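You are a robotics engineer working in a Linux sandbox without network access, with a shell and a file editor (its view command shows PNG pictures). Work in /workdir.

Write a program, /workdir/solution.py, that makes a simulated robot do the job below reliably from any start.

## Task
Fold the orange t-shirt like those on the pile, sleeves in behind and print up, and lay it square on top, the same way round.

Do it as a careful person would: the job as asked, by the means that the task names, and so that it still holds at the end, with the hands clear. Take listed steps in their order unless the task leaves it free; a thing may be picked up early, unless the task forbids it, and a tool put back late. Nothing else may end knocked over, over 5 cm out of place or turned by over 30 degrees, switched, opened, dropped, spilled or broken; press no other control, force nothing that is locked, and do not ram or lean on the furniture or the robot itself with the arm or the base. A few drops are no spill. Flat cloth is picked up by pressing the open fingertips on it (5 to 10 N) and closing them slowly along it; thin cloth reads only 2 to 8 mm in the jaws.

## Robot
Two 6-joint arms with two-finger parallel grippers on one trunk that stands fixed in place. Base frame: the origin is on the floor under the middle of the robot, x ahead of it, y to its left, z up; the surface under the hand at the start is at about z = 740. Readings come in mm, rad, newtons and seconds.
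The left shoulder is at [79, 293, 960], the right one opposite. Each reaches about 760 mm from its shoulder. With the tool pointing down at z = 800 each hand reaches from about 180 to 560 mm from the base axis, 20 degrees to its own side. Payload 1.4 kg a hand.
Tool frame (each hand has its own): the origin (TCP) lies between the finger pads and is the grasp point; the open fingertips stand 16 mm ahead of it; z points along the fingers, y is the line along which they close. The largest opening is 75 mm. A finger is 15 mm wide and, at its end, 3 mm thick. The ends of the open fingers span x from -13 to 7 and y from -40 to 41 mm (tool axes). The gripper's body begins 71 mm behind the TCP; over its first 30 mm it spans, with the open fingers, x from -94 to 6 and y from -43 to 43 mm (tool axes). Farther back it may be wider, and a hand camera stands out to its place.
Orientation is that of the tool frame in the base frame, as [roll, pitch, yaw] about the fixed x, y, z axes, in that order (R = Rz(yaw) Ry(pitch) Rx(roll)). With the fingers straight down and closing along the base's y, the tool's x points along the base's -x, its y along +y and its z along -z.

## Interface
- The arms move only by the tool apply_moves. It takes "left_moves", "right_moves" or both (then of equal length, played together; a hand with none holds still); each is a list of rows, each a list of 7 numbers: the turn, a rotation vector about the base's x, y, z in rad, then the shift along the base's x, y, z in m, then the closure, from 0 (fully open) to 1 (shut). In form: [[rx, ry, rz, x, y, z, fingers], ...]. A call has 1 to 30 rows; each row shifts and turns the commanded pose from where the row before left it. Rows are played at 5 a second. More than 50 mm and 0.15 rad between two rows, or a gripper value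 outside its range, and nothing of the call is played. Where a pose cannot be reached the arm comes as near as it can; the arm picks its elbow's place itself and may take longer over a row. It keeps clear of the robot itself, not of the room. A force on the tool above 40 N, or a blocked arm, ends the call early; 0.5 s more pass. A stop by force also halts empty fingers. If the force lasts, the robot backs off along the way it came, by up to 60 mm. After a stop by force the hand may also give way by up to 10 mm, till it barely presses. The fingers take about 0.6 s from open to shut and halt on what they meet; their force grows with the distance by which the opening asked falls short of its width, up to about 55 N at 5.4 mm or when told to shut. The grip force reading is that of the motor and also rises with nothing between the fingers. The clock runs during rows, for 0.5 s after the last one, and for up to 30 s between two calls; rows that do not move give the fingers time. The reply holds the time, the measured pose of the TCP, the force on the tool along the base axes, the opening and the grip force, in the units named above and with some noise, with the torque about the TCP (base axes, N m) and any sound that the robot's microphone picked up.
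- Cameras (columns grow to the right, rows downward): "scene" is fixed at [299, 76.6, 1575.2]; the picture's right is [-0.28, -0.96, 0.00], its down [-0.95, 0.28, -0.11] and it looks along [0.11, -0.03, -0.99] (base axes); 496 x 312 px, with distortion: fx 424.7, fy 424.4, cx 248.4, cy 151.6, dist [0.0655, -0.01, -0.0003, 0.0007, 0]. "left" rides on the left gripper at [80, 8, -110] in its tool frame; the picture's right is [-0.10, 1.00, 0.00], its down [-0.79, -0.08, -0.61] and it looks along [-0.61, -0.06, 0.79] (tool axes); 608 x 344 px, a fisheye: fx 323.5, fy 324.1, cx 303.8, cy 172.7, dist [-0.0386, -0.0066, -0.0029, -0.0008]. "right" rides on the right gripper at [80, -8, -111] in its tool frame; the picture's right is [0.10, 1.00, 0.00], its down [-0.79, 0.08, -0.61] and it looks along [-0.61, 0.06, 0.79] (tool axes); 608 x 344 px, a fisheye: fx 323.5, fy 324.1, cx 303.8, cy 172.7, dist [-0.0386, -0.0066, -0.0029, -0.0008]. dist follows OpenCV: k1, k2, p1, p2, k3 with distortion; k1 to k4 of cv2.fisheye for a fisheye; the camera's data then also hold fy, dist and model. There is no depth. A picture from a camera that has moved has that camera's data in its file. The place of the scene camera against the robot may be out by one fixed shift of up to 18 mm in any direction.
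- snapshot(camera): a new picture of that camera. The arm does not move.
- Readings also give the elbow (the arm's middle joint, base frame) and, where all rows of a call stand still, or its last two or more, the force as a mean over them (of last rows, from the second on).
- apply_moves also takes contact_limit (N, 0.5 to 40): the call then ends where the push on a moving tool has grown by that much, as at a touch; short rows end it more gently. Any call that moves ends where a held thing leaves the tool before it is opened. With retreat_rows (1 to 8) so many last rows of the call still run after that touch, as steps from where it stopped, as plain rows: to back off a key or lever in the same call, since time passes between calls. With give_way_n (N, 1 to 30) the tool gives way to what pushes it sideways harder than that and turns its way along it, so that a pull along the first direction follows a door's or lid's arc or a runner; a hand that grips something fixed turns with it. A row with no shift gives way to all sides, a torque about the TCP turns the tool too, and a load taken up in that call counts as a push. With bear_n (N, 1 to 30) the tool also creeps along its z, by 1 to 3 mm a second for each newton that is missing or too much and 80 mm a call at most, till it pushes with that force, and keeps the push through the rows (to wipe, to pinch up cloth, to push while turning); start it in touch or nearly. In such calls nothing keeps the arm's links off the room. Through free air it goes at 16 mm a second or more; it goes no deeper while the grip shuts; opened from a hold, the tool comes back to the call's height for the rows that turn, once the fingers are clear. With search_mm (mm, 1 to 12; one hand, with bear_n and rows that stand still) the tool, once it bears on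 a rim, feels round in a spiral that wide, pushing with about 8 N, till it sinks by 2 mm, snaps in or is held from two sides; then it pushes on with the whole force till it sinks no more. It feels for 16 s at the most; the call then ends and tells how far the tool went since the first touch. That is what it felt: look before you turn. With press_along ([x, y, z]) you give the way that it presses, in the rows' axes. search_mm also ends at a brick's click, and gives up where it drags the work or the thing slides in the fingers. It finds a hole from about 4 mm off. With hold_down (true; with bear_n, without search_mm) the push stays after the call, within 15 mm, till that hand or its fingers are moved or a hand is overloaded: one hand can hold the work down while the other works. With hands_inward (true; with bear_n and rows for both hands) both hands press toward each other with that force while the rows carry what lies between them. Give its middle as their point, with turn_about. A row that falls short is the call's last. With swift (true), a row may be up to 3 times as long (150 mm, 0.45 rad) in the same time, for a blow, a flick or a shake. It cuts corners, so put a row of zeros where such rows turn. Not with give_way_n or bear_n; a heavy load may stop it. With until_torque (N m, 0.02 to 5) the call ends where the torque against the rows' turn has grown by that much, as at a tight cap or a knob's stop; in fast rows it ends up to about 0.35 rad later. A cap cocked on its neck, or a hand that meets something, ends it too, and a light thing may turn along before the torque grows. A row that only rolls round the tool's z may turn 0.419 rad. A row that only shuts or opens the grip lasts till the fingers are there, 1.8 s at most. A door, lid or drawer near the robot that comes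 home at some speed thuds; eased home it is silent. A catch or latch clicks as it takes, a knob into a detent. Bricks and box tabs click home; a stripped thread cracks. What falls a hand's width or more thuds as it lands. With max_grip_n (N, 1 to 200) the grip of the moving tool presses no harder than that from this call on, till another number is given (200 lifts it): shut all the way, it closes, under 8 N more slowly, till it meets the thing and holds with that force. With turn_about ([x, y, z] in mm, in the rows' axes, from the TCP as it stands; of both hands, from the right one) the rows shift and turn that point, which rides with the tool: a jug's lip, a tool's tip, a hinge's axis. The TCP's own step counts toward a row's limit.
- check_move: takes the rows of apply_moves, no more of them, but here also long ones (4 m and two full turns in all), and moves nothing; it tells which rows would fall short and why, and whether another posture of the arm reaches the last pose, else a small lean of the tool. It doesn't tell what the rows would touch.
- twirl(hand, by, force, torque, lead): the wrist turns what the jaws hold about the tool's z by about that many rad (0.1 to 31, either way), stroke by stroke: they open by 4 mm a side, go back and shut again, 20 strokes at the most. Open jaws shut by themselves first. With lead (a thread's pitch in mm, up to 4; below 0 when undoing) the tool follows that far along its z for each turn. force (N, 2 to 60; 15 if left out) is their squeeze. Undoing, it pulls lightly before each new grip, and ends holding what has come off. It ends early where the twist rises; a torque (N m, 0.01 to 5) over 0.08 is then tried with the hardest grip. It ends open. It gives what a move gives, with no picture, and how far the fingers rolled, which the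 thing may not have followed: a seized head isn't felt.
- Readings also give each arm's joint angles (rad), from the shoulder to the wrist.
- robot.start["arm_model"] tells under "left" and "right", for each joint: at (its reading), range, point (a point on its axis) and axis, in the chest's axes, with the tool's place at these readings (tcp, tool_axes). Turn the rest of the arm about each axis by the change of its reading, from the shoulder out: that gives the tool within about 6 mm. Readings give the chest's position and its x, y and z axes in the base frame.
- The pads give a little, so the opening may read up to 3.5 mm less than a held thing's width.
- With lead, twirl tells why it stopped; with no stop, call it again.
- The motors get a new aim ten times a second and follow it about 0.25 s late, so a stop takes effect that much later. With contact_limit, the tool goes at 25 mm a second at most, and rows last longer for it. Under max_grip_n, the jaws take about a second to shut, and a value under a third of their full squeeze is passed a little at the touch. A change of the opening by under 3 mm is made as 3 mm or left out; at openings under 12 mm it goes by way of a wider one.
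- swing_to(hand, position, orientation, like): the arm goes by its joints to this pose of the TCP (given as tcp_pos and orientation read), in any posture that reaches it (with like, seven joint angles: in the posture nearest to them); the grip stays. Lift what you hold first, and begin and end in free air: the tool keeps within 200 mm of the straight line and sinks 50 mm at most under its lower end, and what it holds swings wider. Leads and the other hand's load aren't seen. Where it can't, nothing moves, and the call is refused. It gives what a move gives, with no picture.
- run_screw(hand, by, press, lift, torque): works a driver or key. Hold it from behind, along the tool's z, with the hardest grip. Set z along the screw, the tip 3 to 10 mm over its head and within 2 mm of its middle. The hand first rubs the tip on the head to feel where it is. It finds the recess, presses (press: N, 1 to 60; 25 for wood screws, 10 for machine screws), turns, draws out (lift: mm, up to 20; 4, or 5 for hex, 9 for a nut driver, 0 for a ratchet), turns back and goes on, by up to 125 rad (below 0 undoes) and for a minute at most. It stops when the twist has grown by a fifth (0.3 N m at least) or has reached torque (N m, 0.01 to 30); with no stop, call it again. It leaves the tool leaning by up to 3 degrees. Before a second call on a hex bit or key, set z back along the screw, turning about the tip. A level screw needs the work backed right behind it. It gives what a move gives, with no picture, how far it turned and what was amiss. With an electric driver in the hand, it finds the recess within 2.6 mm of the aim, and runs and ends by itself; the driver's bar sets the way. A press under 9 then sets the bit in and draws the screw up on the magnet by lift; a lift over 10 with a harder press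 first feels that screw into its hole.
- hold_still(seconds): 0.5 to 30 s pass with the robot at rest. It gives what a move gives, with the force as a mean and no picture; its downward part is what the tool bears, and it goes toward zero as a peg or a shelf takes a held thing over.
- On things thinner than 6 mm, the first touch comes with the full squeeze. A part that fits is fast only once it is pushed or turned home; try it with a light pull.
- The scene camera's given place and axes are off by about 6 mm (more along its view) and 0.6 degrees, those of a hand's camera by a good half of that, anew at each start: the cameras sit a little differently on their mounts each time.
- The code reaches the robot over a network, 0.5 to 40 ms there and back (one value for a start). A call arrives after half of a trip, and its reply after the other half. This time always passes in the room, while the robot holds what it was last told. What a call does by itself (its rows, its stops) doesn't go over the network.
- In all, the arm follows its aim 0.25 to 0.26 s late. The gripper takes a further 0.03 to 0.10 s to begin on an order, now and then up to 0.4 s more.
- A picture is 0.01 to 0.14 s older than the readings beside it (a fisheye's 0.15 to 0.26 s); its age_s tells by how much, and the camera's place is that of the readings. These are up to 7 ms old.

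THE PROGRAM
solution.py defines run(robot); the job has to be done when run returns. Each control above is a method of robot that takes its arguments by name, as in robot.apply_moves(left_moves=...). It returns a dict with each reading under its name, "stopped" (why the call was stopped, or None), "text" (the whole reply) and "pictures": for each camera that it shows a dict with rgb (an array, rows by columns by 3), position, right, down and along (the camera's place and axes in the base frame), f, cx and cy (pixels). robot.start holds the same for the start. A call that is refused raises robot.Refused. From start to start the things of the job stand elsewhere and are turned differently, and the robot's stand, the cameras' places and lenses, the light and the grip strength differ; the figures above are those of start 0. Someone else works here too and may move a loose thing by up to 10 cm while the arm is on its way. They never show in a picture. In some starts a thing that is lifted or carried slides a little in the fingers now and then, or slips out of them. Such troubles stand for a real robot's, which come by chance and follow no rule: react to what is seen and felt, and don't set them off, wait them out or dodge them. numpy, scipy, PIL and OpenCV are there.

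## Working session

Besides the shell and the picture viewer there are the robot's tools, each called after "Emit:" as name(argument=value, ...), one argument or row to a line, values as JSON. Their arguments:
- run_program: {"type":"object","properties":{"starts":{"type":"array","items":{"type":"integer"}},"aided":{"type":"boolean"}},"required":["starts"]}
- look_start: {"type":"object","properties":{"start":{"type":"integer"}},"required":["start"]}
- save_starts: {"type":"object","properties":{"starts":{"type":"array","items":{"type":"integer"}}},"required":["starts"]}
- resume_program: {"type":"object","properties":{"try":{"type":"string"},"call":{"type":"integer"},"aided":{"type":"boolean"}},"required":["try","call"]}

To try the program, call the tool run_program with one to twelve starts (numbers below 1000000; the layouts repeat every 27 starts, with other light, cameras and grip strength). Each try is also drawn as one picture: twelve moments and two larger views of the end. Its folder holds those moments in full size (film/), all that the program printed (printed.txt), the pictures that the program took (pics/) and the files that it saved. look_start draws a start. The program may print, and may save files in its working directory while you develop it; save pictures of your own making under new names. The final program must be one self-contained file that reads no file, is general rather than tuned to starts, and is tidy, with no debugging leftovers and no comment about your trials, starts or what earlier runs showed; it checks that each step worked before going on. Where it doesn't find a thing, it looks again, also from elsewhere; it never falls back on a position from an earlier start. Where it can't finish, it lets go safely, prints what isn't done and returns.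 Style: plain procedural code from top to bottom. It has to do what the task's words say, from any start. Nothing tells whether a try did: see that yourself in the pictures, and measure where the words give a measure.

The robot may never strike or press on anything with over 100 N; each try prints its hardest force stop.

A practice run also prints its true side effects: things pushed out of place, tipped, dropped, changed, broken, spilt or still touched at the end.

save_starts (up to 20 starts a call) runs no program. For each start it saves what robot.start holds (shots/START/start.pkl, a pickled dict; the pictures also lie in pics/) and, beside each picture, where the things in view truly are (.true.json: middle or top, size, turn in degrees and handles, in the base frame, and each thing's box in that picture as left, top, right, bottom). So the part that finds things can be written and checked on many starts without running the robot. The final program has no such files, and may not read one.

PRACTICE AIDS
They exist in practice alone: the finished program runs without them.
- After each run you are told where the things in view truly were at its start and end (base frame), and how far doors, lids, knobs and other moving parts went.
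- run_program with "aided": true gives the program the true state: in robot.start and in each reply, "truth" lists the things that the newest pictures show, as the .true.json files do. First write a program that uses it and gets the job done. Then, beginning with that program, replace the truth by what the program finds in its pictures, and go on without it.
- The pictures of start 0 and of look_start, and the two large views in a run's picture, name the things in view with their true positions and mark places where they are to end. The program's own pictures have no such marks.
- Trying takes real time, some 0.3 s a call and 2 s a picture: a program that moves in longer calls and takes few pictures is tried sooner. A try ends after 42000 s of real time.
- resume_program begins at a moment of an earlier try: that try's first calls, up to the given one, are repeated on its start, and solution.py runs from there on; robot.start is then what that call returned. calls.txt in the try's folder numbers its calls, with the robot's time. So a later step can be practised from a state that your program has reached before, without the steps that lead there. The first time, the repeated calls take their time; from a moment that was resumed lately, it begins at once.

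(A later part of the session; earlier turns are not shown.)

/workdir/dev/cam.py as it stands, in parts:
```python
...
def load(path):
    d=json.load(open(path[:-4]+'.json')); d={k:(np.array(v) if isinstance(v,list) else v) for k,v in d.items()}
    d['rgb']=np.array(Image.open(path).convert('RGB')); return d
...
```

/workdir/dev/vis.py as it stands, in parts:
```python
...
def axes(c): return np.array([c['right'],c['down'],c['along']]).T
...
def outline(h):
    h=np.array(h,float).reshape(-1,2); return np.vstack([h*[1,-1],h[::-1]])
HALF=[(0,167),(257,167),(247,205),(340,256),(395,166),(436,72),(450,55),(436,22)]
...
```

```bash
cd /workdir; ls; ls dev runs; cat dev/lib1.py
```

```text
dev
pics
runs
shots
solution.py
start0
tmp
dev:
cam.py
e1.py
e2.py
e3.py
e4.py
e5.py
fit1.py
fitbody.py
fitbody2.py
ik.py
kin.py
lg.sh
lib0.py
lib1.py
mont.py
vis.py

runs:
002_start1
003_start1
004_start13
004_start5
004_start8
005_start1
005_start2
005_start3
005_start4
005_start6
005_start7
006_start10
006_start12
006_start2
006_start5
006_start7
006_start8
007_start0
007_start1
007_start11
007_start13
007_start3
007_start4
007_start5
007_start6
007_start8
007_start9
import time, pickle
import numpy as np, cv2
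from scipy.spatial.transform import Rotation as Rot
np.set_printoptions(precision=1, suppress=True, linewidth=200)
S = {}
DOWN = np.diag([-1., 1., -1.])
TIP = np.array([-3.,0,16.])
Z = np.array([0,0,1.])
SIGN={'left':1,'right':-1}
CENTRES={0:(529,-1),1:(456,-15),2:(508,68),3:(475,-42),4:(440,63),5:(528,-52),6:(473,43),7:(524,19),8:(449,44),9:(486,3),10:(513,11),11:(453,130),12:(496,42),13:(438,-129)}
def log(*a):
    with open('log.txt','a') as f: print(*a,file=f)
def turn(axis,deg): return Rot.from_rotvec(np.radians(deg)*np.array(axis,float)).as_matrix()
def head(deg): return np.array([np.cos(np.radians(deg)),np.sin(np.radians(deg)),0.])
def lean(R,tilt,toward): return turn(head(toward-90),tilt)@R
def tool(yaw=0., tilt=0., toward=0.): return lean(turn(Z,yaw)@DOWN,tilt,toward)
def meas(side, r=None):
    r=r or S['last']
    R=Rot.from_euler('xyz', r[side+'_orientation']).as_matrix()
    return np.array(r[side+'_tcp_pos'],float)+R@TIP, R
def stretch(side,p,R):
    W=p-R@TIP-166.3*R[:,2]-44*R[:,0]
    d=W[:2]-[60,300*SIGN[side]]; n=np.hypot(*d); pitch=np.arctan2(-R[2,2],R[:2,2]@d/n)
    return np.hypot(n-74*np.cos(pitch)-20,W[2]+74*np.sin(pitch)-960)
def reach(side,p,R,toward=None,lim=490):
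    if toward is None: toward=np.degrees(np.arctan2(p[1]-300*SIGN[side],p[0]-60))
    for t in np.arange(0,60,.5):
        if stretch(side,p,lean(R,t,toward))<lim: break
    return lean(R,t,toward)
def init(robot):
    S['robot']=robot; S['last']=robot.start; S['t0']=time.time(); S['n']=0
    S['g']={s:(1. if robot.start[s+'_opening']<14 else float(np.clip(1-robot.start[s+'_opening']/75,0,1))) for s in SIGN}
    S['goal']={s:meas(s) for s in SIGN}
def show(tag,sides=SIGN):
    r=S['last']
    out=f"{tag}: call {S['n']} t={r['clock']:.1f} real={time.time()-S['t0']:.0f}"
    for side in sides:
        p,R=meas(side,r); q,Q=S['goal'][side]
        out+=f" | {side[0]} p={p} e={p-q} re={np.degrees(Rot.from_matrix(R@Q.T).magnitude()):.1f} Fz={r[side+'_ft_force'][2]} op={r[side+'_opening']}"
    log(out)
def play(paths, **kw):
    """paths: side -> list of (tip,R,opening mm); one a row"""
    n=max(len(v) for v in paths.values()); at={s:meas(s) for s in paths}
    for k in range(0,n,30):
        args={}
        for side,v in paths.items():
            rows=[]
            for p,R,w in v[k:k+30]:
                p0,R0=at[side]
                if w is not None: S['g'][side]=float(np.clip(1-w/75,0,1))
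                rows.append([*Rot.from_matrix(R@R0.T).as_rotvec(),*((p-R@TIP-p0+R0@TIP)/1000),S['g'][side]])
                at[side]=(p,R)
            args[side+'_moves']=[[float(x) for x in r] for r in rows]; S['goal'][side]=at[side]
        S['last']=S['robot'].apply_moves(**args,**kw); S['n']+=1
        for l in S['last']['text'].split('\n'):
            if 'joints allow' not in l and 'so far' not in l and (':' not in l[:45] or 'reach' in l or 'stop' in l or 'sound' in l): log('   !!',l)
        if S['last']['stopped']: break
    return S['last']
def through(ways,step=40.,rot=0.13,rows=1,**kw):
    """ways: side -> equally long lists of (tip,R,opening) waypoints"""
    at={s:(*meas(s),75*(1-S['g'][s])) for s in ways}; paths={s:[] for s in ways}
    for i in range(len(next(iter(ways.values())))):
        n=rows; seg={}
        for s in ways:
            p0,R0,w0=at[s]; p,R,w=ways[s][i]
            p=p0 if p is None else np.array(p,float); R=R0 if R is None else R; w=w0 if w is None else w
            a=Rot.from_matrix(R@R0.T).as_rotvec(); seg[s]=(p0,R0,w0,p,a,w); at[s]=(p,R,w)
            n=max(n,int(np.ceil(np.linalg.norm(p-p0)/step)),int(np.ceil(np.linalg.norm(a)/rot)))
        for s,(p0,R0,w0,p,a,w) in seg.items():
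            paths[s]+=[(p0+(p-p0)*k/n,Rot.from_rotvec(a*k/n).as_matrix()@R0,w0+(w-w0)*k/n) for k in range(1,n+1)]
    return play(paths,**kw)
def go(goals,**kw): return through({s:[g] for s,g in goals.items()},**kw)
def snap(cam):
    S['n']+=1
    return S['robot'].snapshot(camera=cam)
def park(sides=SIGN):
    ways={}
    for s in sides:
        p,R=meas(s); q=np.array([max(p[0],280),p[1],max(p[2],860)])
        ways[s]=[(q,reach(s,q,R),None),(np.array([280,440*SIGN[s],930.]),tool(20*SIGN[s]),75)]
    through(ways,step=46)
def shirt_truth(r):
    t=[x for x in r['truth'] if x['name']=='orange t-shirt'][0]; return t
def pile_truth(r):
    t=[x for x in r['truth'] if x['name'].startswith('folded')]
    return max(t,key=lambda x:x['centre'][2]) if t else None
def pinch(spec,press=6,rows=6):
    """spec: side -> (tip point on the table, R, opening, shift while closing)"""
    up={s:(p+Z*22,R,w) for s,(p,R,w,d) in spec.items()}
    go(up); go({s:(p+Z*10,R,w) for s,(p,R,w,d) in spec.items()}); show('hover')
    go({s:(None,None,None) for s in spec},rows=6,bear_n=press,press_along=[0,0,-1]); show('bear')
    for s in spec: snap(s)
    go({s:(meas(s)[0]+d,None,0) for s,(p,R,w,d) in spec.items()},rows=rows,bear_n=press,press_along=[0,0,-1]); show('shut')
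    for s in spec: snap(s)
```

```bash
cd /workdir/dev; cat e4.py; echo ------; cat e5.py; echo ------; cat ik.py; echo -----; cat kin.py
```

```text
VAR={8:dict(w=45,d=35,fix=1,mode='x',tilt=50),2:dict(w=45,d=35,fix=0,mode='x',tilt=50),5:dict(w=32,d=22,fix=1,mode='x',tilt=50),
     7:dict(w=45,d=22,fix=1,mode='x',tilt=0),12:dict(w=30,d=12,fix=0,mode='a',tilt=30),10:dict(w=32,d=22,fix=0,mode='x',tilt=50)}
def fold_side(s,o,yaw,o2,yaw2,V):
    far='left' if s>0 else 'right'; near='right' if s>0 else 'left'
    u,v=head(yaw),head(yaw+90)*s
    spec={}; mat={}
    for h,(a,e) in ((near,(32,166.5)),(far,(322,246))):
        if V['mode']=='x':
            p=o+u*a+v*(e-V['d']+V['w']/2); R=tool(yaw)
            R=lean(R,8,yaw+180) if h==near else R
            R=reach(h,p,R,yaw) if h==far else R
            spec[h]=(p,R,V['w'],-v*(V['w']/2-2)*V['fix']-v*.6); mat[h]=(a,e-V['d']+2)
        else:
            if h==far: e-=8
            p=o+u*a+v*(e-V['d']); R=tool(yaw+(70 if h=='right' else -70))
            R=reach(h,p,R)
            spec[h]=(p,R,V['w'],u*.6); mat[h]=(a,e-V['d'])
    go({h:(p+Z*90,reach(h,p+Z*90,R),w) for h,(p,R,w,d) in spec.items()}); show('over')
    pinch(spec)
    u2,v2=head(yaw2),head(yaw2+90)*s
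    R0={h:turn(Z,yaw2-yaw)@spec[h][1] for h in spec}
    go({h:(meas(h)[0]+Z*14,None,0) for h in spec}); show('lift')
    if np.linalg.norm(o2-o)>1:
        go({h:(o2+u2*a+v2*e+Z*12,R0[h],0) for h,(a,e) in mat.items()},step=20); show('pull')
        snap('scene')
    else:
        mat={h:(a,(meas(h)[0]-o)@v) for h,(a,e) in mat.items()} if not V['fix'] else mat
    F=98; ways={h:[] for h in spec}
    for k in range(1,11):
        t=k/10; th=np.pi*t
        for h,(a,e) in mat.items():
            r=e-F; p=o2+u2*a+v2*(F+r*np.cos(th))+Z*(12+6*t+(0.75*r)*np.sin(th))
            R=lean(R0[h],V['tilt']*t,yaw2+90*s) if h==near else R0[h]
            ways[h].append((p,reach(h,p,R,yaw2 if h==far else None),0))
    through({h:w[:5] for h,w in ways.items()},step=30); show('top')
    for c in ('left','right','scene'): snap(c)
    through({h:w[5:] for h,w in ways.items()},step=30); show('down')
    for c in ('left','right'): snap(c)
    go({h:(meas(h)[0]-v2*8,None,35) for h in spec},rows=3); show('open')
    go({h:(meas(h)[0]-v2*20+Z*45,None,35) for h in spec},rows=3); show('off')
    for c in ('left','right'): snap(c)
    park(); r=snap('scene'); log(shirt_truth(r))
def run(robot):
    init(robot)
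    T=shirt_truth(robot.start); st=[k for k,c in CENTRES.items() if np.hypot(*(np.array(c)-T['centre'][:2]))<3][0]; V=VAR[st]; log(st,V)
    c=np.array(T['own_corners']); o=c[:2].mean(0); o[2]=741; d=np.array(T['neck'])-o; yaw=np.degrees(np.arctan2(d[1],d[0]))
    y=T['centre'][1]; s=-1 if y>0 else 1
    pull=max(abs(y)-20,(o[0]-235)*.9,25)
    o2=np.array([235,y+s*pull,741.])
    log(o,yaw,o2)
    fold_side(s,o,yaw,o2,0,V)
    T=shirt_truth(snap('scene')); c=np.array(T['own_corners']); n=np.array(T['neck']); h=c[1] if s<0 else c[0]
    d=n-h; yaw=np.degrees(np.arctan2(d[1],d[0])-s*np.arctan2(166.5,435)); o=h+head(yaw+90)*166.5*s; o[2]=741
    log(o,yaw)
    fold_side(-s,o,yaw,o,yaw,V)
    go({'right':([270,0,960],tool(0),75)}); snap('right')
------
def rows_for(side,poses):
    p0,R0=meas(side); rows=[]
    for p,R in poses:
        p=np.array(p,float)
        rows.append([float(x) for x in [*Rot.from_matrix(R@R0.T).as_rotvec(),*((p-R@TIP-p0+R0@TIP)/1000),0.6]]); p0,R0=p,R
    return rows
def keep(cam,name,out):
    r=snap(cam); out[name]=dict(pic=r['pictures'][cam],read={k:v for k,v in r.items() if k not in('pictures','text')})
def run(robot):
    init(robot); out={}
    for c in('left','right','scene'): keep(c,c+'_start',out)
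    park(); keep('scene','scene_park',out)
    for h in('left','right'):
        m=-SIGN[h]
        P=[(270,-330,930,45,0,0),(430,-250,900,90,15,270),(260,50,900,-10,0,0),(520,-150,900,100,15,0),(540,-240,800,0,15,0),(280,140,800,0,0,0),(260,-60,800,-75,22,90),(440,0,800,90,30,0),(430,30,950,-60,15,40)]
        if h=='right': P+=[(260,-420,980,0,5,0),(420,-330,960,-80,10,0),(420,-520,960,60,10,-30)]
        for i,(x,y,z,yaw,t,tw) in enumerate(P):
            go({h:([x,y*m,z],tool(yaw*m,t,tw*m),75 if z>850 else 45)},step=46); go({h:(None,None,None)}); show(f'P{i}',[h]); keep(h,f'{h}_{i}',out)
        park([h])
    pickle.dump(out,open('cal.pkl','wb'))
    go({'left':([520,330,820],tool(0,15,0),30),'right':([280,0,800],tool(0,30,90),30)})
    rng=np.random.default_rng(int(robot.start['left_tcp_pos'][0])); o=[]
    for i in range(110):
        pn=np.array([rng.uniform(245,350),rng.uniform(0,170),rng.uniform(750,800)]); Rn=lean(tool(rng.uniform(-30,30),rng.uniform(-8,15),0),rng.choice([0,rng.uniform(0,55)]),90)
        Rn=reach('right',pn,Rn)
        x=rng.uniform(520,640); z=rng.uniform(750,860); Rf=reach('left',np.array([x,-60,z]),tool(rng.uniform(-30,20),rng.uniform(-10,25),-90),0)
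        t=robot.check_move(right_moves=rows_for('right',[(pn,Rn)]*3),left_moves=rows_for('left',[([520,330,820],tool(0,15,0)),([x,300,z],Rf),([x,-90,z],Rf)]))['text']
        o.append((pn,Rn,x,z,Rf,t))
    pickle.dump(o,open('arms.pkl','wb'))
------
import numpy as np
from scipy.spatial.transform import Rotation as Rot
def ik(side,p,R):
    s=1 if side=='right' else -1
    W=p-166.3*R[:,2]-44*R[:,0]
    d=W[:2]-[60,-300*s]; a=np.arctan2(d[1],d[0]); er=np.array([np.cos(a),np.sin(a),0]); et=np.array([-er[1],er[0],0])
    z=R[:,2]; pitch=np.arctan2(-z[2],z@er); lat=np.arcsin(np.clip(z@et,-1,1))
    f=er*np.cos(pitch)-np.array([0,0,1.])*np.sin(pitch); up=np.cross(f,et)
    J4=W-74*f; r=np.hypot(*d)-74*np.cos(pitch)-20; h=J4[2]-960; D=np.hypot(r,h)
    l1,l2=264,252.2
    c=np.clip((l1*l1+l2*l2-D*D)/(2*l1*l2),-1,1); inner=np.arccos(c)
    q3=np.pi-inner+np.arctan2(60,245)
    q2=np.arctan2(r,h)-np.arccos(np.clip((l1*l1+D*D-l2*l2)/(2*l1*D),-1,1))
    q4=pitch+np.pi/2-q2-q3
    q6=np.arctan2(R[:,0]@np.cross(z,-up),R[:,0]@-up)
    return np.array([a*s,q2,q3,q4,lat,q6]),D,W,J4,up
if __name__=='__main__':
    import kin
    np.set_printoptions(precision=3,suppress=True)
    for side in('left','right'):
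        for q in ([.3,.5,0,1.9,.4,1.2,.7],[-.3,1.1,0,.9,-.4,2.2,-1.7]):
            print(q,ik(side,*kin.fk(side,q))[0])
-----
import pickle, numpy as np
from scipy.spatial.transform import Rotation as Rot
s=pickle.load(open('/workdir/shots/0/start.pkl','rb'))
M=s['arm_model']
def fk(side,q,allpts=False):
    m=M[side]; R=np.eye(3); t=np.zeros(3); pts=[]
    for i in range(7):
        a=np.array(m['axis'][i]); p=np.array(m['point'][i])
        pts.append(R@p+t+[0,0,960])
        if np.linalg.norm(a)<.5: continue
        Ri=Rot.from_rotvec(a/np.linalg.norm(a)*(q[i]-m['at'][i])).as_matrix()
        t=t+R@(p-Ri@p); R=R@Ri
    P=R@np.array(m['tcp'])+t+[0,0,960]; A=R@np.array(m['tool_axes']).T
    return (P,A,pts) if allpts else (P,A)
if __name__=='__main__':
    np.set_printoptions(precision=3,suppress=True)
    for side in M:
        P,A,pts=fk(side,[0,0,0,np.pi/2,0,np.pi/2,0],True)
        print(side,P,'\n',A,'\n',np.array(pts))
    for i in range(14):
        t=pickle.load(open(f'/workdir/shots/{i}/start.pkl','rb'))
        print(i,t['chest position'],t['arm_model']['left']['point'][0],t['arm_model']['right']['point'][0],np.array(fk('left',t['left_joint angles'])[0])-t['left_tcp_pos'], t['pictures']['scene']['position'],t['pictures']['scene']['along'],t['pictures']['scene']['f'],t['pictures']['left']['f'],t['pictures']['left']['rgb'].shape,t['pictures']['scene']['rgb'].shape)
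```

```bash
cd /workdir/dev; cat cam.py; echo ------; cat vis.py; echo ------; cat fit1.py; echo -----; cat mont.py; cat lg.sh
```

```text
import numpy as np, cv2, json, pickle
from PIL import Image
def load(path):
    d=json.load(open(path[:-4]+'.json')); d={k:(np.array(v) if isinstance(v,list) else v) for k,v in d.items()}
    d['rgb']=np.array(Image.open(path).convert('RGB')); return d
def project(c,P):
    A=np.array([c['right'],c['down'],c['along']]); Q=(P-c['position'])@A.T
    k=c['dist']
    if c['model']=='fisheye':
        r=np.hypot(Q[...,0],Q[...,1])+1e-9; t=np.arctan2(r,Q[...,2]); t2=t*t
        s=t*(1+t2*(k[0]+t2*(k[1]+t2*(k[2]+t2*k[3]))))/r; s=np.where(t<1.3,s,1e3)
        x,y=Q[...,0]*s,Q[...,1]*s
    else:
        a,b=Q[...,0]/Q[...,2],Q[...,1]/Q[...,2]; r=a*a+b*b; s=1+r*(k[0]+r*(k[1]+r*k[4]))
        x=a*s+2*k[2]*a*b+k[3]*(r+2*a*a); y=b*s+k[2]*(r+2*b*b)+2*k[3]*a*b
        x=np.where(r<1.5,x,1e3)
    return np.stack([c['f']*x+c['cx'],c['fy']*y+c['cy']],-1)
def rect(c,z=742,xr=(100,800),yr=(-650,450),res=1.):
    X,Y=np.meshgrid(np.arange(xr[1],xr[0],-res),np.arange(yr[1],yr[0],-res),indexing='ij')
    uv=project(c,np.stack([X,Y,np.full_like(X,z)],-1)).astype(np.float32)
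    return cv2.remap(c['rgb'],uv[...,0],uv[...,1],cv2.INTER_LINEAR)
def grid(im,xr,yr,res,step=100):
    im=im.copy()
    for x in range(int(np.ceil(xr[0]/step))*step,int(xr[1]),step):
        r=min(int((xr[1]-x)/res),im.shape[0]-1); im[r,::3]=255; cv2.putText(im,str(x),(0,r-2),0,.35,(255,255,0))
    for y in range(int(np.ceil(yr[0]/step))*step,int(yr[1]),step):
        r=min(int((yr[1]-y)/res),im.shape[1]-1); im[::3,r]=255; cv2.putText(im,str(y),(r+2,10),0,.35,(255,255,0))
    return im
------
import numpy as np, cv2
from scipy.spatial.transform import Rotation as Rot
from scipy import ndimage
def colours(rgb):
    im=cv2.GaussianBlur(rgb.astype(np.float32),(0,0),0.7)+4
    r,g,b=im[...,0],im[...,1],im[...,2]
    orange=(r>1.3*g)&(r>1.6*b)&(r>45)
    blue=(b>1.2*r)&(b>30)
    return im,orange,blue
def rays(c,uv):
    K=np.array([[c['f'],0,c['cx']],[0,c['fy'],c['cy']],[0,0,1.]]); uv=np.asarray(uv,np.float64).reshape(-1,1,2)
    if c['model']=='fisheye': n=cv2.fisheye.undistortPoints(uv,K,np.array(c['dist'],float))
    else: n=cv2.undistortPoints(uv,K,np.array(c['dist'],float))
    d=np.c_[n[:,0],np.ones(len(n))]
    return d/np.linalg.norm(d,axis=1)[:,None]
def edges(c,every=3):
    im,orange,blue=colours(c['rgb'])
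    o=cv2.morphologyEx(orange.astype(np.uint8),cv2.MORPH_OPEN,np.ones((3,3),np.uint8))
    sm=cv2.GaussianBlur(o.astype(np.float32),(0,0),2); gy,gx=np.gradient(sm)
    cs=[k[::every,0] for k in cv2.findContours(o,cv2.RETR_EXTERNAL,cv2.CHAIN_APPROX_NONE)[0] if len(k)>40]
    if not cs: return np.zeros((0,2)),np.zeros((0,2))
    p=np.vstack(cs); n=-np.c_[gx[p[:,1],p[:,0]],gy[p[:,1],p[:,0]]]; n/=np.linalg.norm(n,axis=1)[:,None]+1e-9
    t=np.arange(-4,5.1,.5); q=p[:,None]+t[None,:,None]*n[:,None]
    h,w=o.shape; ok=(q.min((1,2))>1)&(q[...,0].max(1)<w-2)&(q[...,1].max(1)<h-2)
    at=lambda a:ndimage.map_coordinates(a.astype(np.float32),[q[...,1],q[...,0]],order=1)
    ok&=(at(blue)[:,-3:].min(1)>.5)&(at(orange)[:,:3].min(1)>.5)
    s=at(im[...,0]-im[...,2]); s=(s-s[:,-3:].mean(1)[:,None])/np.maximum(s[:,:3].mean(1)-s[:,-3:].mean(1),1)[:,None]
    off=t[0]-.25+.5*np.clip(s,0,1).sum(1)
    return (p+off[:,None]*n)[ok],n[ok]
def axes(c): return np.array([c['right'],c['down'],c['along']]).T
def ground(d,pos,A,z):
    w=d@A.T; return pos[:2]+w[:,:2]*((z-pos[2])/np.minimum(w[:,2],-.05))[:,None]
def polydist(P,poly):
    a=poly; e=np.roll(poly,-1,0)-a; L=(e*e).sum(1)
    d=P[:,None]-a; t=np.clip((d*e).sum(2)/L,0,1); r=d-t[...,None]*e; D=(r*r).sum(2); k=D.argmin(1); i=np.arange(len(P))
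    return np.sqrt(D[i,k])*np.sign(d[i,k,0]*e[k,1]-d[i,k,1]*e[k,0]),k
def outline(h):
    h=np.array(h,float).reshape(-1,2); return np.vstack([h*[1,-1],h[::-1]])
HALF=[(0,167),(257,167),(247,205),(340,256),(395,166),(436,72),(450,55),(436,22)]
def local(P,pose):
    c,s=np.cos(pose[2]),np.sin(pose[2]); d=P-pose[:2]; return np.c_[d[:,0]*c+d[:,1]*s,-d[:,0]*s+d[:,1]*c]
def truepose(t):
    c=np.array(t['own_corners'])[:,:2]; n=np.array(t['neck'][:2]); M=np.array([[0,-166.6],[0,166.6],[347,252.5],[347,-252.5],[434.5,0]])
    P=np.vstack([c,n]); a=P-P.mean(0); b=M-M.mean(0); th=np.arctan2((b[:,0]*a[:,1]-b[:,1]*a[:,0]).sum(),(a*b).sum())
    R=np.array([[np.cos(th),-np.sin(th)],[np.sin(th),np.cos(th)]]); return np.r_[P.mean(0)-R@M.mean(0),th]
------
from vis import *; from cam import load; import json,glob
from scipy.optimize import least_squares
from PIL import Image
np.set_printoptions(precision=1,suppress=True,linewidth=200)
poly=outline(HALF); canvas=np.zeros((1100,1200,3),np.uint8)
def fit(path,st):
    c=load(path); T=truepose(json.load(open(f'../shots/{st}/pics/000_scene.true.json'))['things'][0])
    uv,n=edges(c); d=rays(c,uv); A=axes(c); pos=c['position']
    def P(x,d): return local(ground(d,pos+x[:3],Rot.from_rotvec(np.radians(x[3:])).as_matrix()@A,742),T)
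    d=d[abs(polydist(P(np.zeros(6),d),poly)[0])<55]
    x=np.zeros(6)
    for fs in (10,3,1):
        r=least_squares(lambda x:np.r_[polydist(P(x,d),poly)[0],x[:3]/10,x[3:]/3],x,loss='cauchy',f_scale=fs); x=r.x
    cov=np.sqrt(np.diag(np.linalg.inv(r.jac.T@r.jac)))
    for p in P(x,d): cv2.circle(canvas,(int(600-2*p[1]),int(1000-2*p[0])),1,(255,255,0) if 'scene' in path else (0,255,255))
    # fingertip error
    off=''
    if 'scene' not in path:
        tip=A@(np.array([[-.1*(1 if 'left' in path else -1),1,0],[-.79,-.08*(1 if 'left' in path else -1),-.61],[-.61,-.06*(1 if 'left' in path else -1),.79]])@np.array([-80,0,126.]))
        off=x[:3]+np.cross(np.radians(x[3:]),tip)
    print(path[-30:],len(d),x,'sd',cov,'res %.1f'%np.median(abs(r.fun)),'tip',off)
for st in (5,8,13):
    for p in sorted(glob.glob(f'../runs/004_start{st}/pics/*.png')):
        if p[-13:-10] in('009','011'): continue
        fit(p,st)
for st in (0,1,2,3,4,6,7):
    for k in('left','right'): fit(f'../shots/{st}/pics/000_{k}.png',st)
cv2.polylines(canvas,[np.c_[600-2*poly[:,1],1000-2*poly[:,0]].astype(np.int32)],True,(255,0,0))
Image.fromarray(canvas[50:1050]).save('../tmp/m.png')
-----
import sys,glob,os
from PIL import Image, ImageDraw
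def mont(files,out,cols=3,scale=1.0):
    ims=[Image.open(f).convert('RGB') for f in files]
    ims=[i.resize((int(i.width*scale),int(i.height*scale)),Image.LANCZOS) for i in ims]
    w=max(i.width for i in ims); h=max(i.height for i in ims)
    W=Image.new('RGB',(w*cols,h*((len(ims)+cols-1)//cols)))
    d=ImageDraw.Draw(W)
    for k,(f,i) in enumerate(zip(files,ims)):
        x,y=w*(k%cols),h*(k//cols); W.paste(i,(x,y)); d.text((x+3,y+3),os.path.basename(f)[:-4],fill=(255,255,0))
    W.save(out)
if __name__=='__main__':
    mont(sys.argv[3:],'/workdir/tmp/m.png',int(sys.argv[1]),float(sys.argv[2]))
grep -av "joints allow" $1/log.txt | cut -c1-${2:-200}
```

View /workdir/start0/pics/000_scene.png

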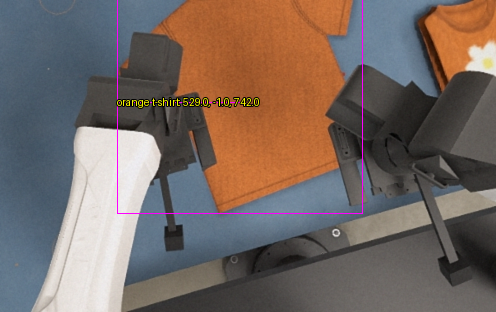

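```bash
cd /workdir; ls runs/007_start0/pics; cd dev; python3 mont.py 4 0.6 ../runs/007_start0/pics/*.png; cat ../shots/0/pics/000_scene.true.json | head -c 3000
```

```text
000_left.json
000_left.png
000_right.json
000_right.png
000_scene.json
000_scene.png
001_left.json
001_left.png
002_right.json
002_right.png
003_scene.json
003_scene.png
005_scene.json
005_scene.png
008_left.json
008_left.png
012_left.json
012_left.png
015_left.json
015_left.png
019_left.json
019_left.png
022_left.json
022_left.png
026_left.json
026_left.png
029_left.json
029_left.png
033_left.json
033_left.png
037_left.json
037_left.png
042_right.json
042_right.png
045_right.json
045_right.png
049_right.json
049_right.png
053_right.json
053_right.png
056_right.json
056_right.png
060_right.json
060_right.png
063_right.json
063_right.png
067_right.json
067_right.png
071_right.json
071_right.png
074_right.json
074_right.png
078_right.json
078_right.png
082_right.json
082_right.png
{"time_s": 0.0, "things": [{"name": "orange t-shirt", "centre": [529.0, -1.0, 742.0], "corners": [[284.0, 144.0, 742.0], [313.0, -188.0, 742.0], [666.0, -243.0, 743.0], [621.0, 260.0, 743.0]], "top_z": 748.0, "own_corners": [[313.0, -188.0, 742.0], [284.0, 144.0, 742.0], [621.0, 260.0, 743.0], [666.0, -243.0, 743.0]], "lies_open": 1.0, "neck": [731.0, 17.0, 742.0], "box": [117, -11, 362, 213]}]}
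```

View /workdir/tmp/m.png

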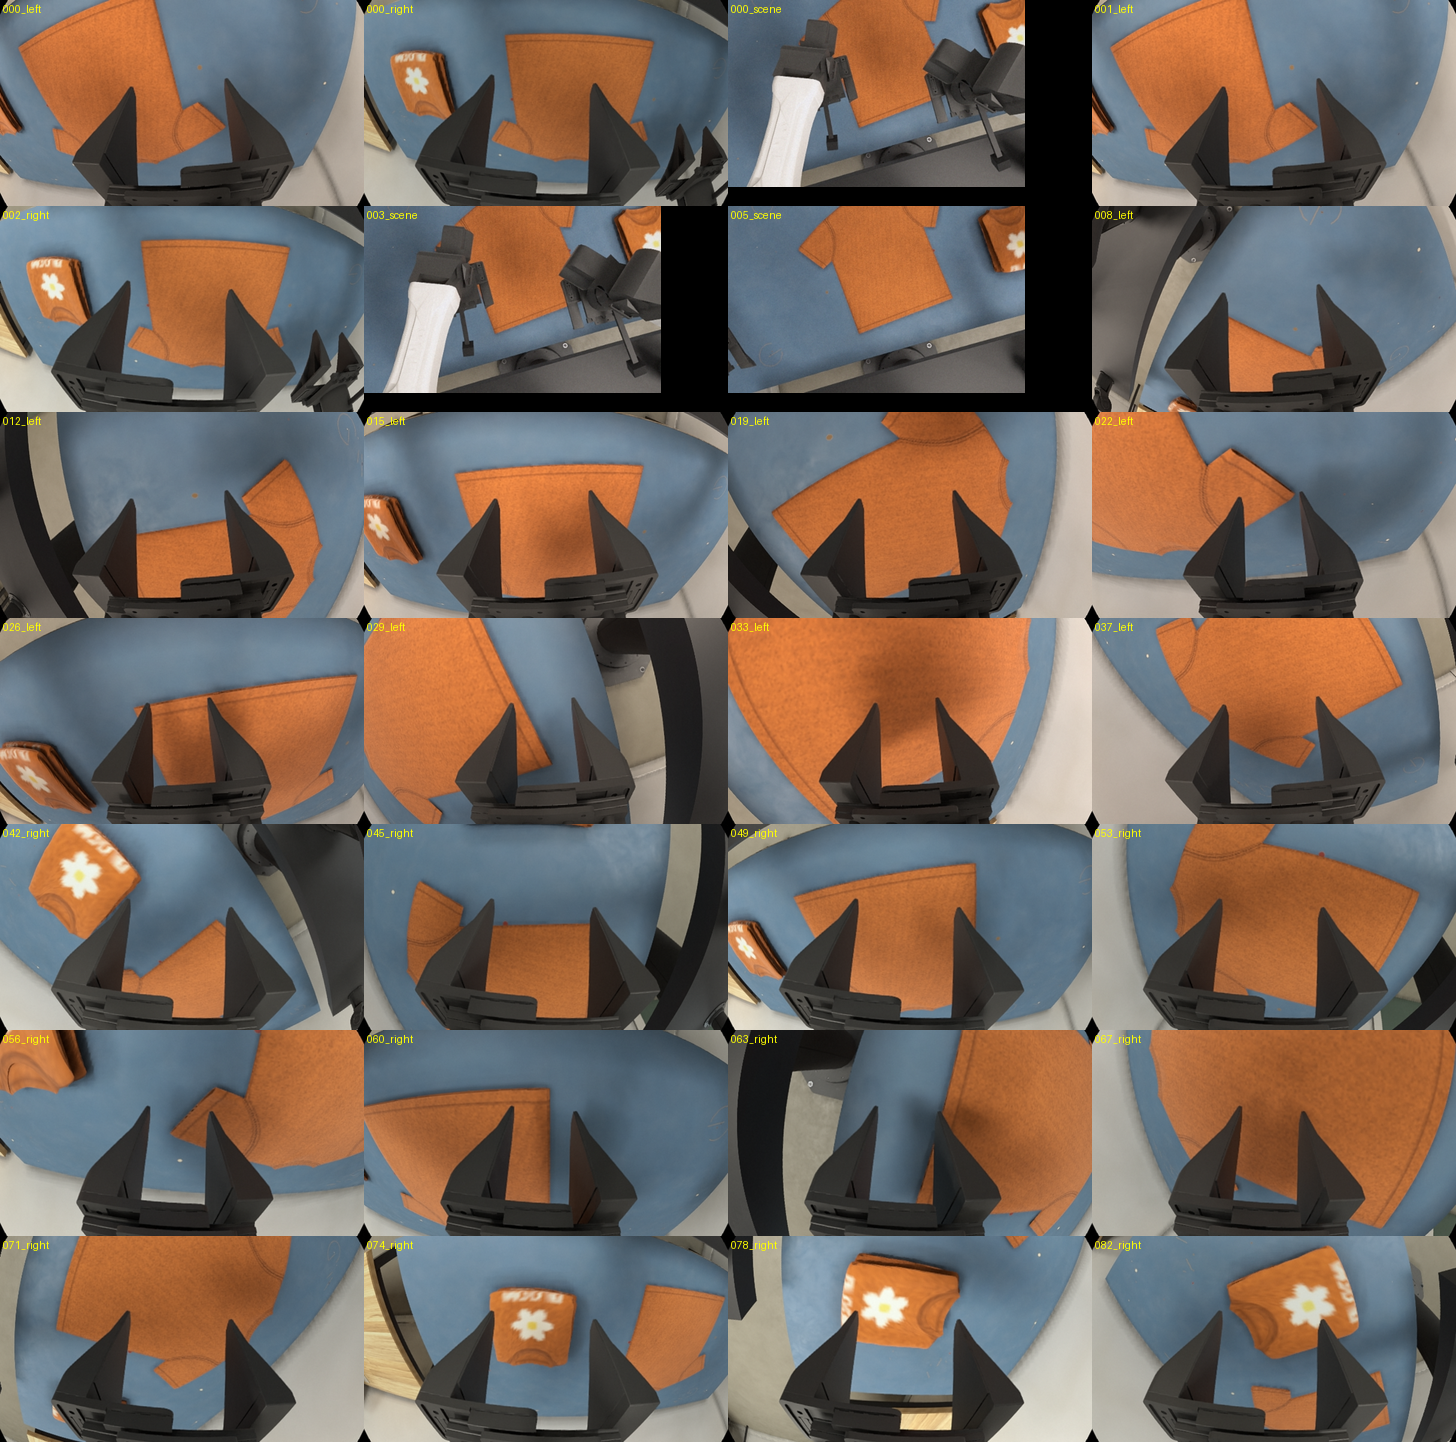

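```bash
cd /workdir/dev; cat > cal1.py <<'EOF'
from vis import *; import json,glob,pickle,kin
from scipy.optimize import least_squares
np.set_printoptions(precision=1,suppress=True,linewidth=220)
poly=outline(HALF)
import sys
st=0
D=pickle.load(open(f'../runs/007_start{st}/cal.pkl','rb'))
v=D['right_3']; print(v['pic'].keys()); print({k:v['pic'][k] for k in v['pic'] if k!='rgb'}); print(v['read'])
for st in (0,1,3,4):
  D=pickle.load(open(f'../runs/007_start{st}/cal.pkl','rb'))
  for k,v in D.items():
    if 'scene' in k: continue
    s=k.split('_')[0]; r=v['read']; q=r[s+'_joint angles']; P,A=kin.fk(s,q)
    R=Rot.from_euler('xyz',r[s+'_orientation']).as_matrix()
    c=v['pic']
    print(st,k,P-r[s+'_tcp_pos'],np.degrees(Rot.from_matrix(A@R.T).as_rotvec()),R.T@(np.array(c['position'])-r[s+'_tcp_pos']),np.degrees(Rot.from_matrix(R.T@axes(c)).as_rotvec()))
EOF
python3 cal1.py | head -60
```

```text
dict_keys(['position', 'right', 'down', 'along', 'f', 'cx', 'cy', 'fy', 'dist', 'model', 'age_s', 'rgb'])
{'position': array([ 510.2, -224.6, 1023.9]), 'right': array([-0.9, -0.3, -0.2]), 'down': array([-0.3,  0.8,  0.5]), 'along': array([ 0. ,  0.6, -0.8]), 'f': 323.5, 'cx': 303.8, 'cy': 172.7, 'fy': 324.1, 'dist': array([-0., -0., -0., -0.]), 'model': 'fisheye', 'age_s': 0.227}
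{'stopped': None, 'taken': '', 'truth': [{'name': 'orange t-shirt', 'centre': [529.0, -1.0, 742.0], 'corners': [[284.0, 144.0, 742.0], [313.0, -188.0, 742.0], [666.0, -243.0, 743.0], [621.0, 260.0, 743.0]], 'top_z': 748.0, 'own_corners': [[313.0, -188.0, 742.0], [284.0, 144.0, 742.0], [621.0, 260.0, 743.0], [666.0, -243.0, 743.0]], 'lies_open': 1.0, 'neck': [731.0, 17.0, 742.0]}, {'name': 'folded orange t-shirt', 'centre': [452.0, -438.0, 771.0], 'size': [189.0, 229.0, 21.0], 'yaw': -90.0, 'tilt': 0, 'foot_top_z': [761.0, 782.0]}, {'name': 'folded orange t-shirt', 'centre': [462.0, -435.0, 750.0], 'size': [189.0, 229.0, 21.0], 'yaw': -93.0, 'tilt': 0, 'foot_top_z': [738.0, 762.0]}]}Traceback (most recent call last):
  File "/workdir/dev/cal1.py", line 13, in <module>
    s=k.split('_')[0]; r=v['read']; q=r[s+'_joint angles']; P,A=kin.fk(s,q)
                                      ~^^^^^^^^^^^^^^^^^^^
KeyError: 'left_joint angles'
```

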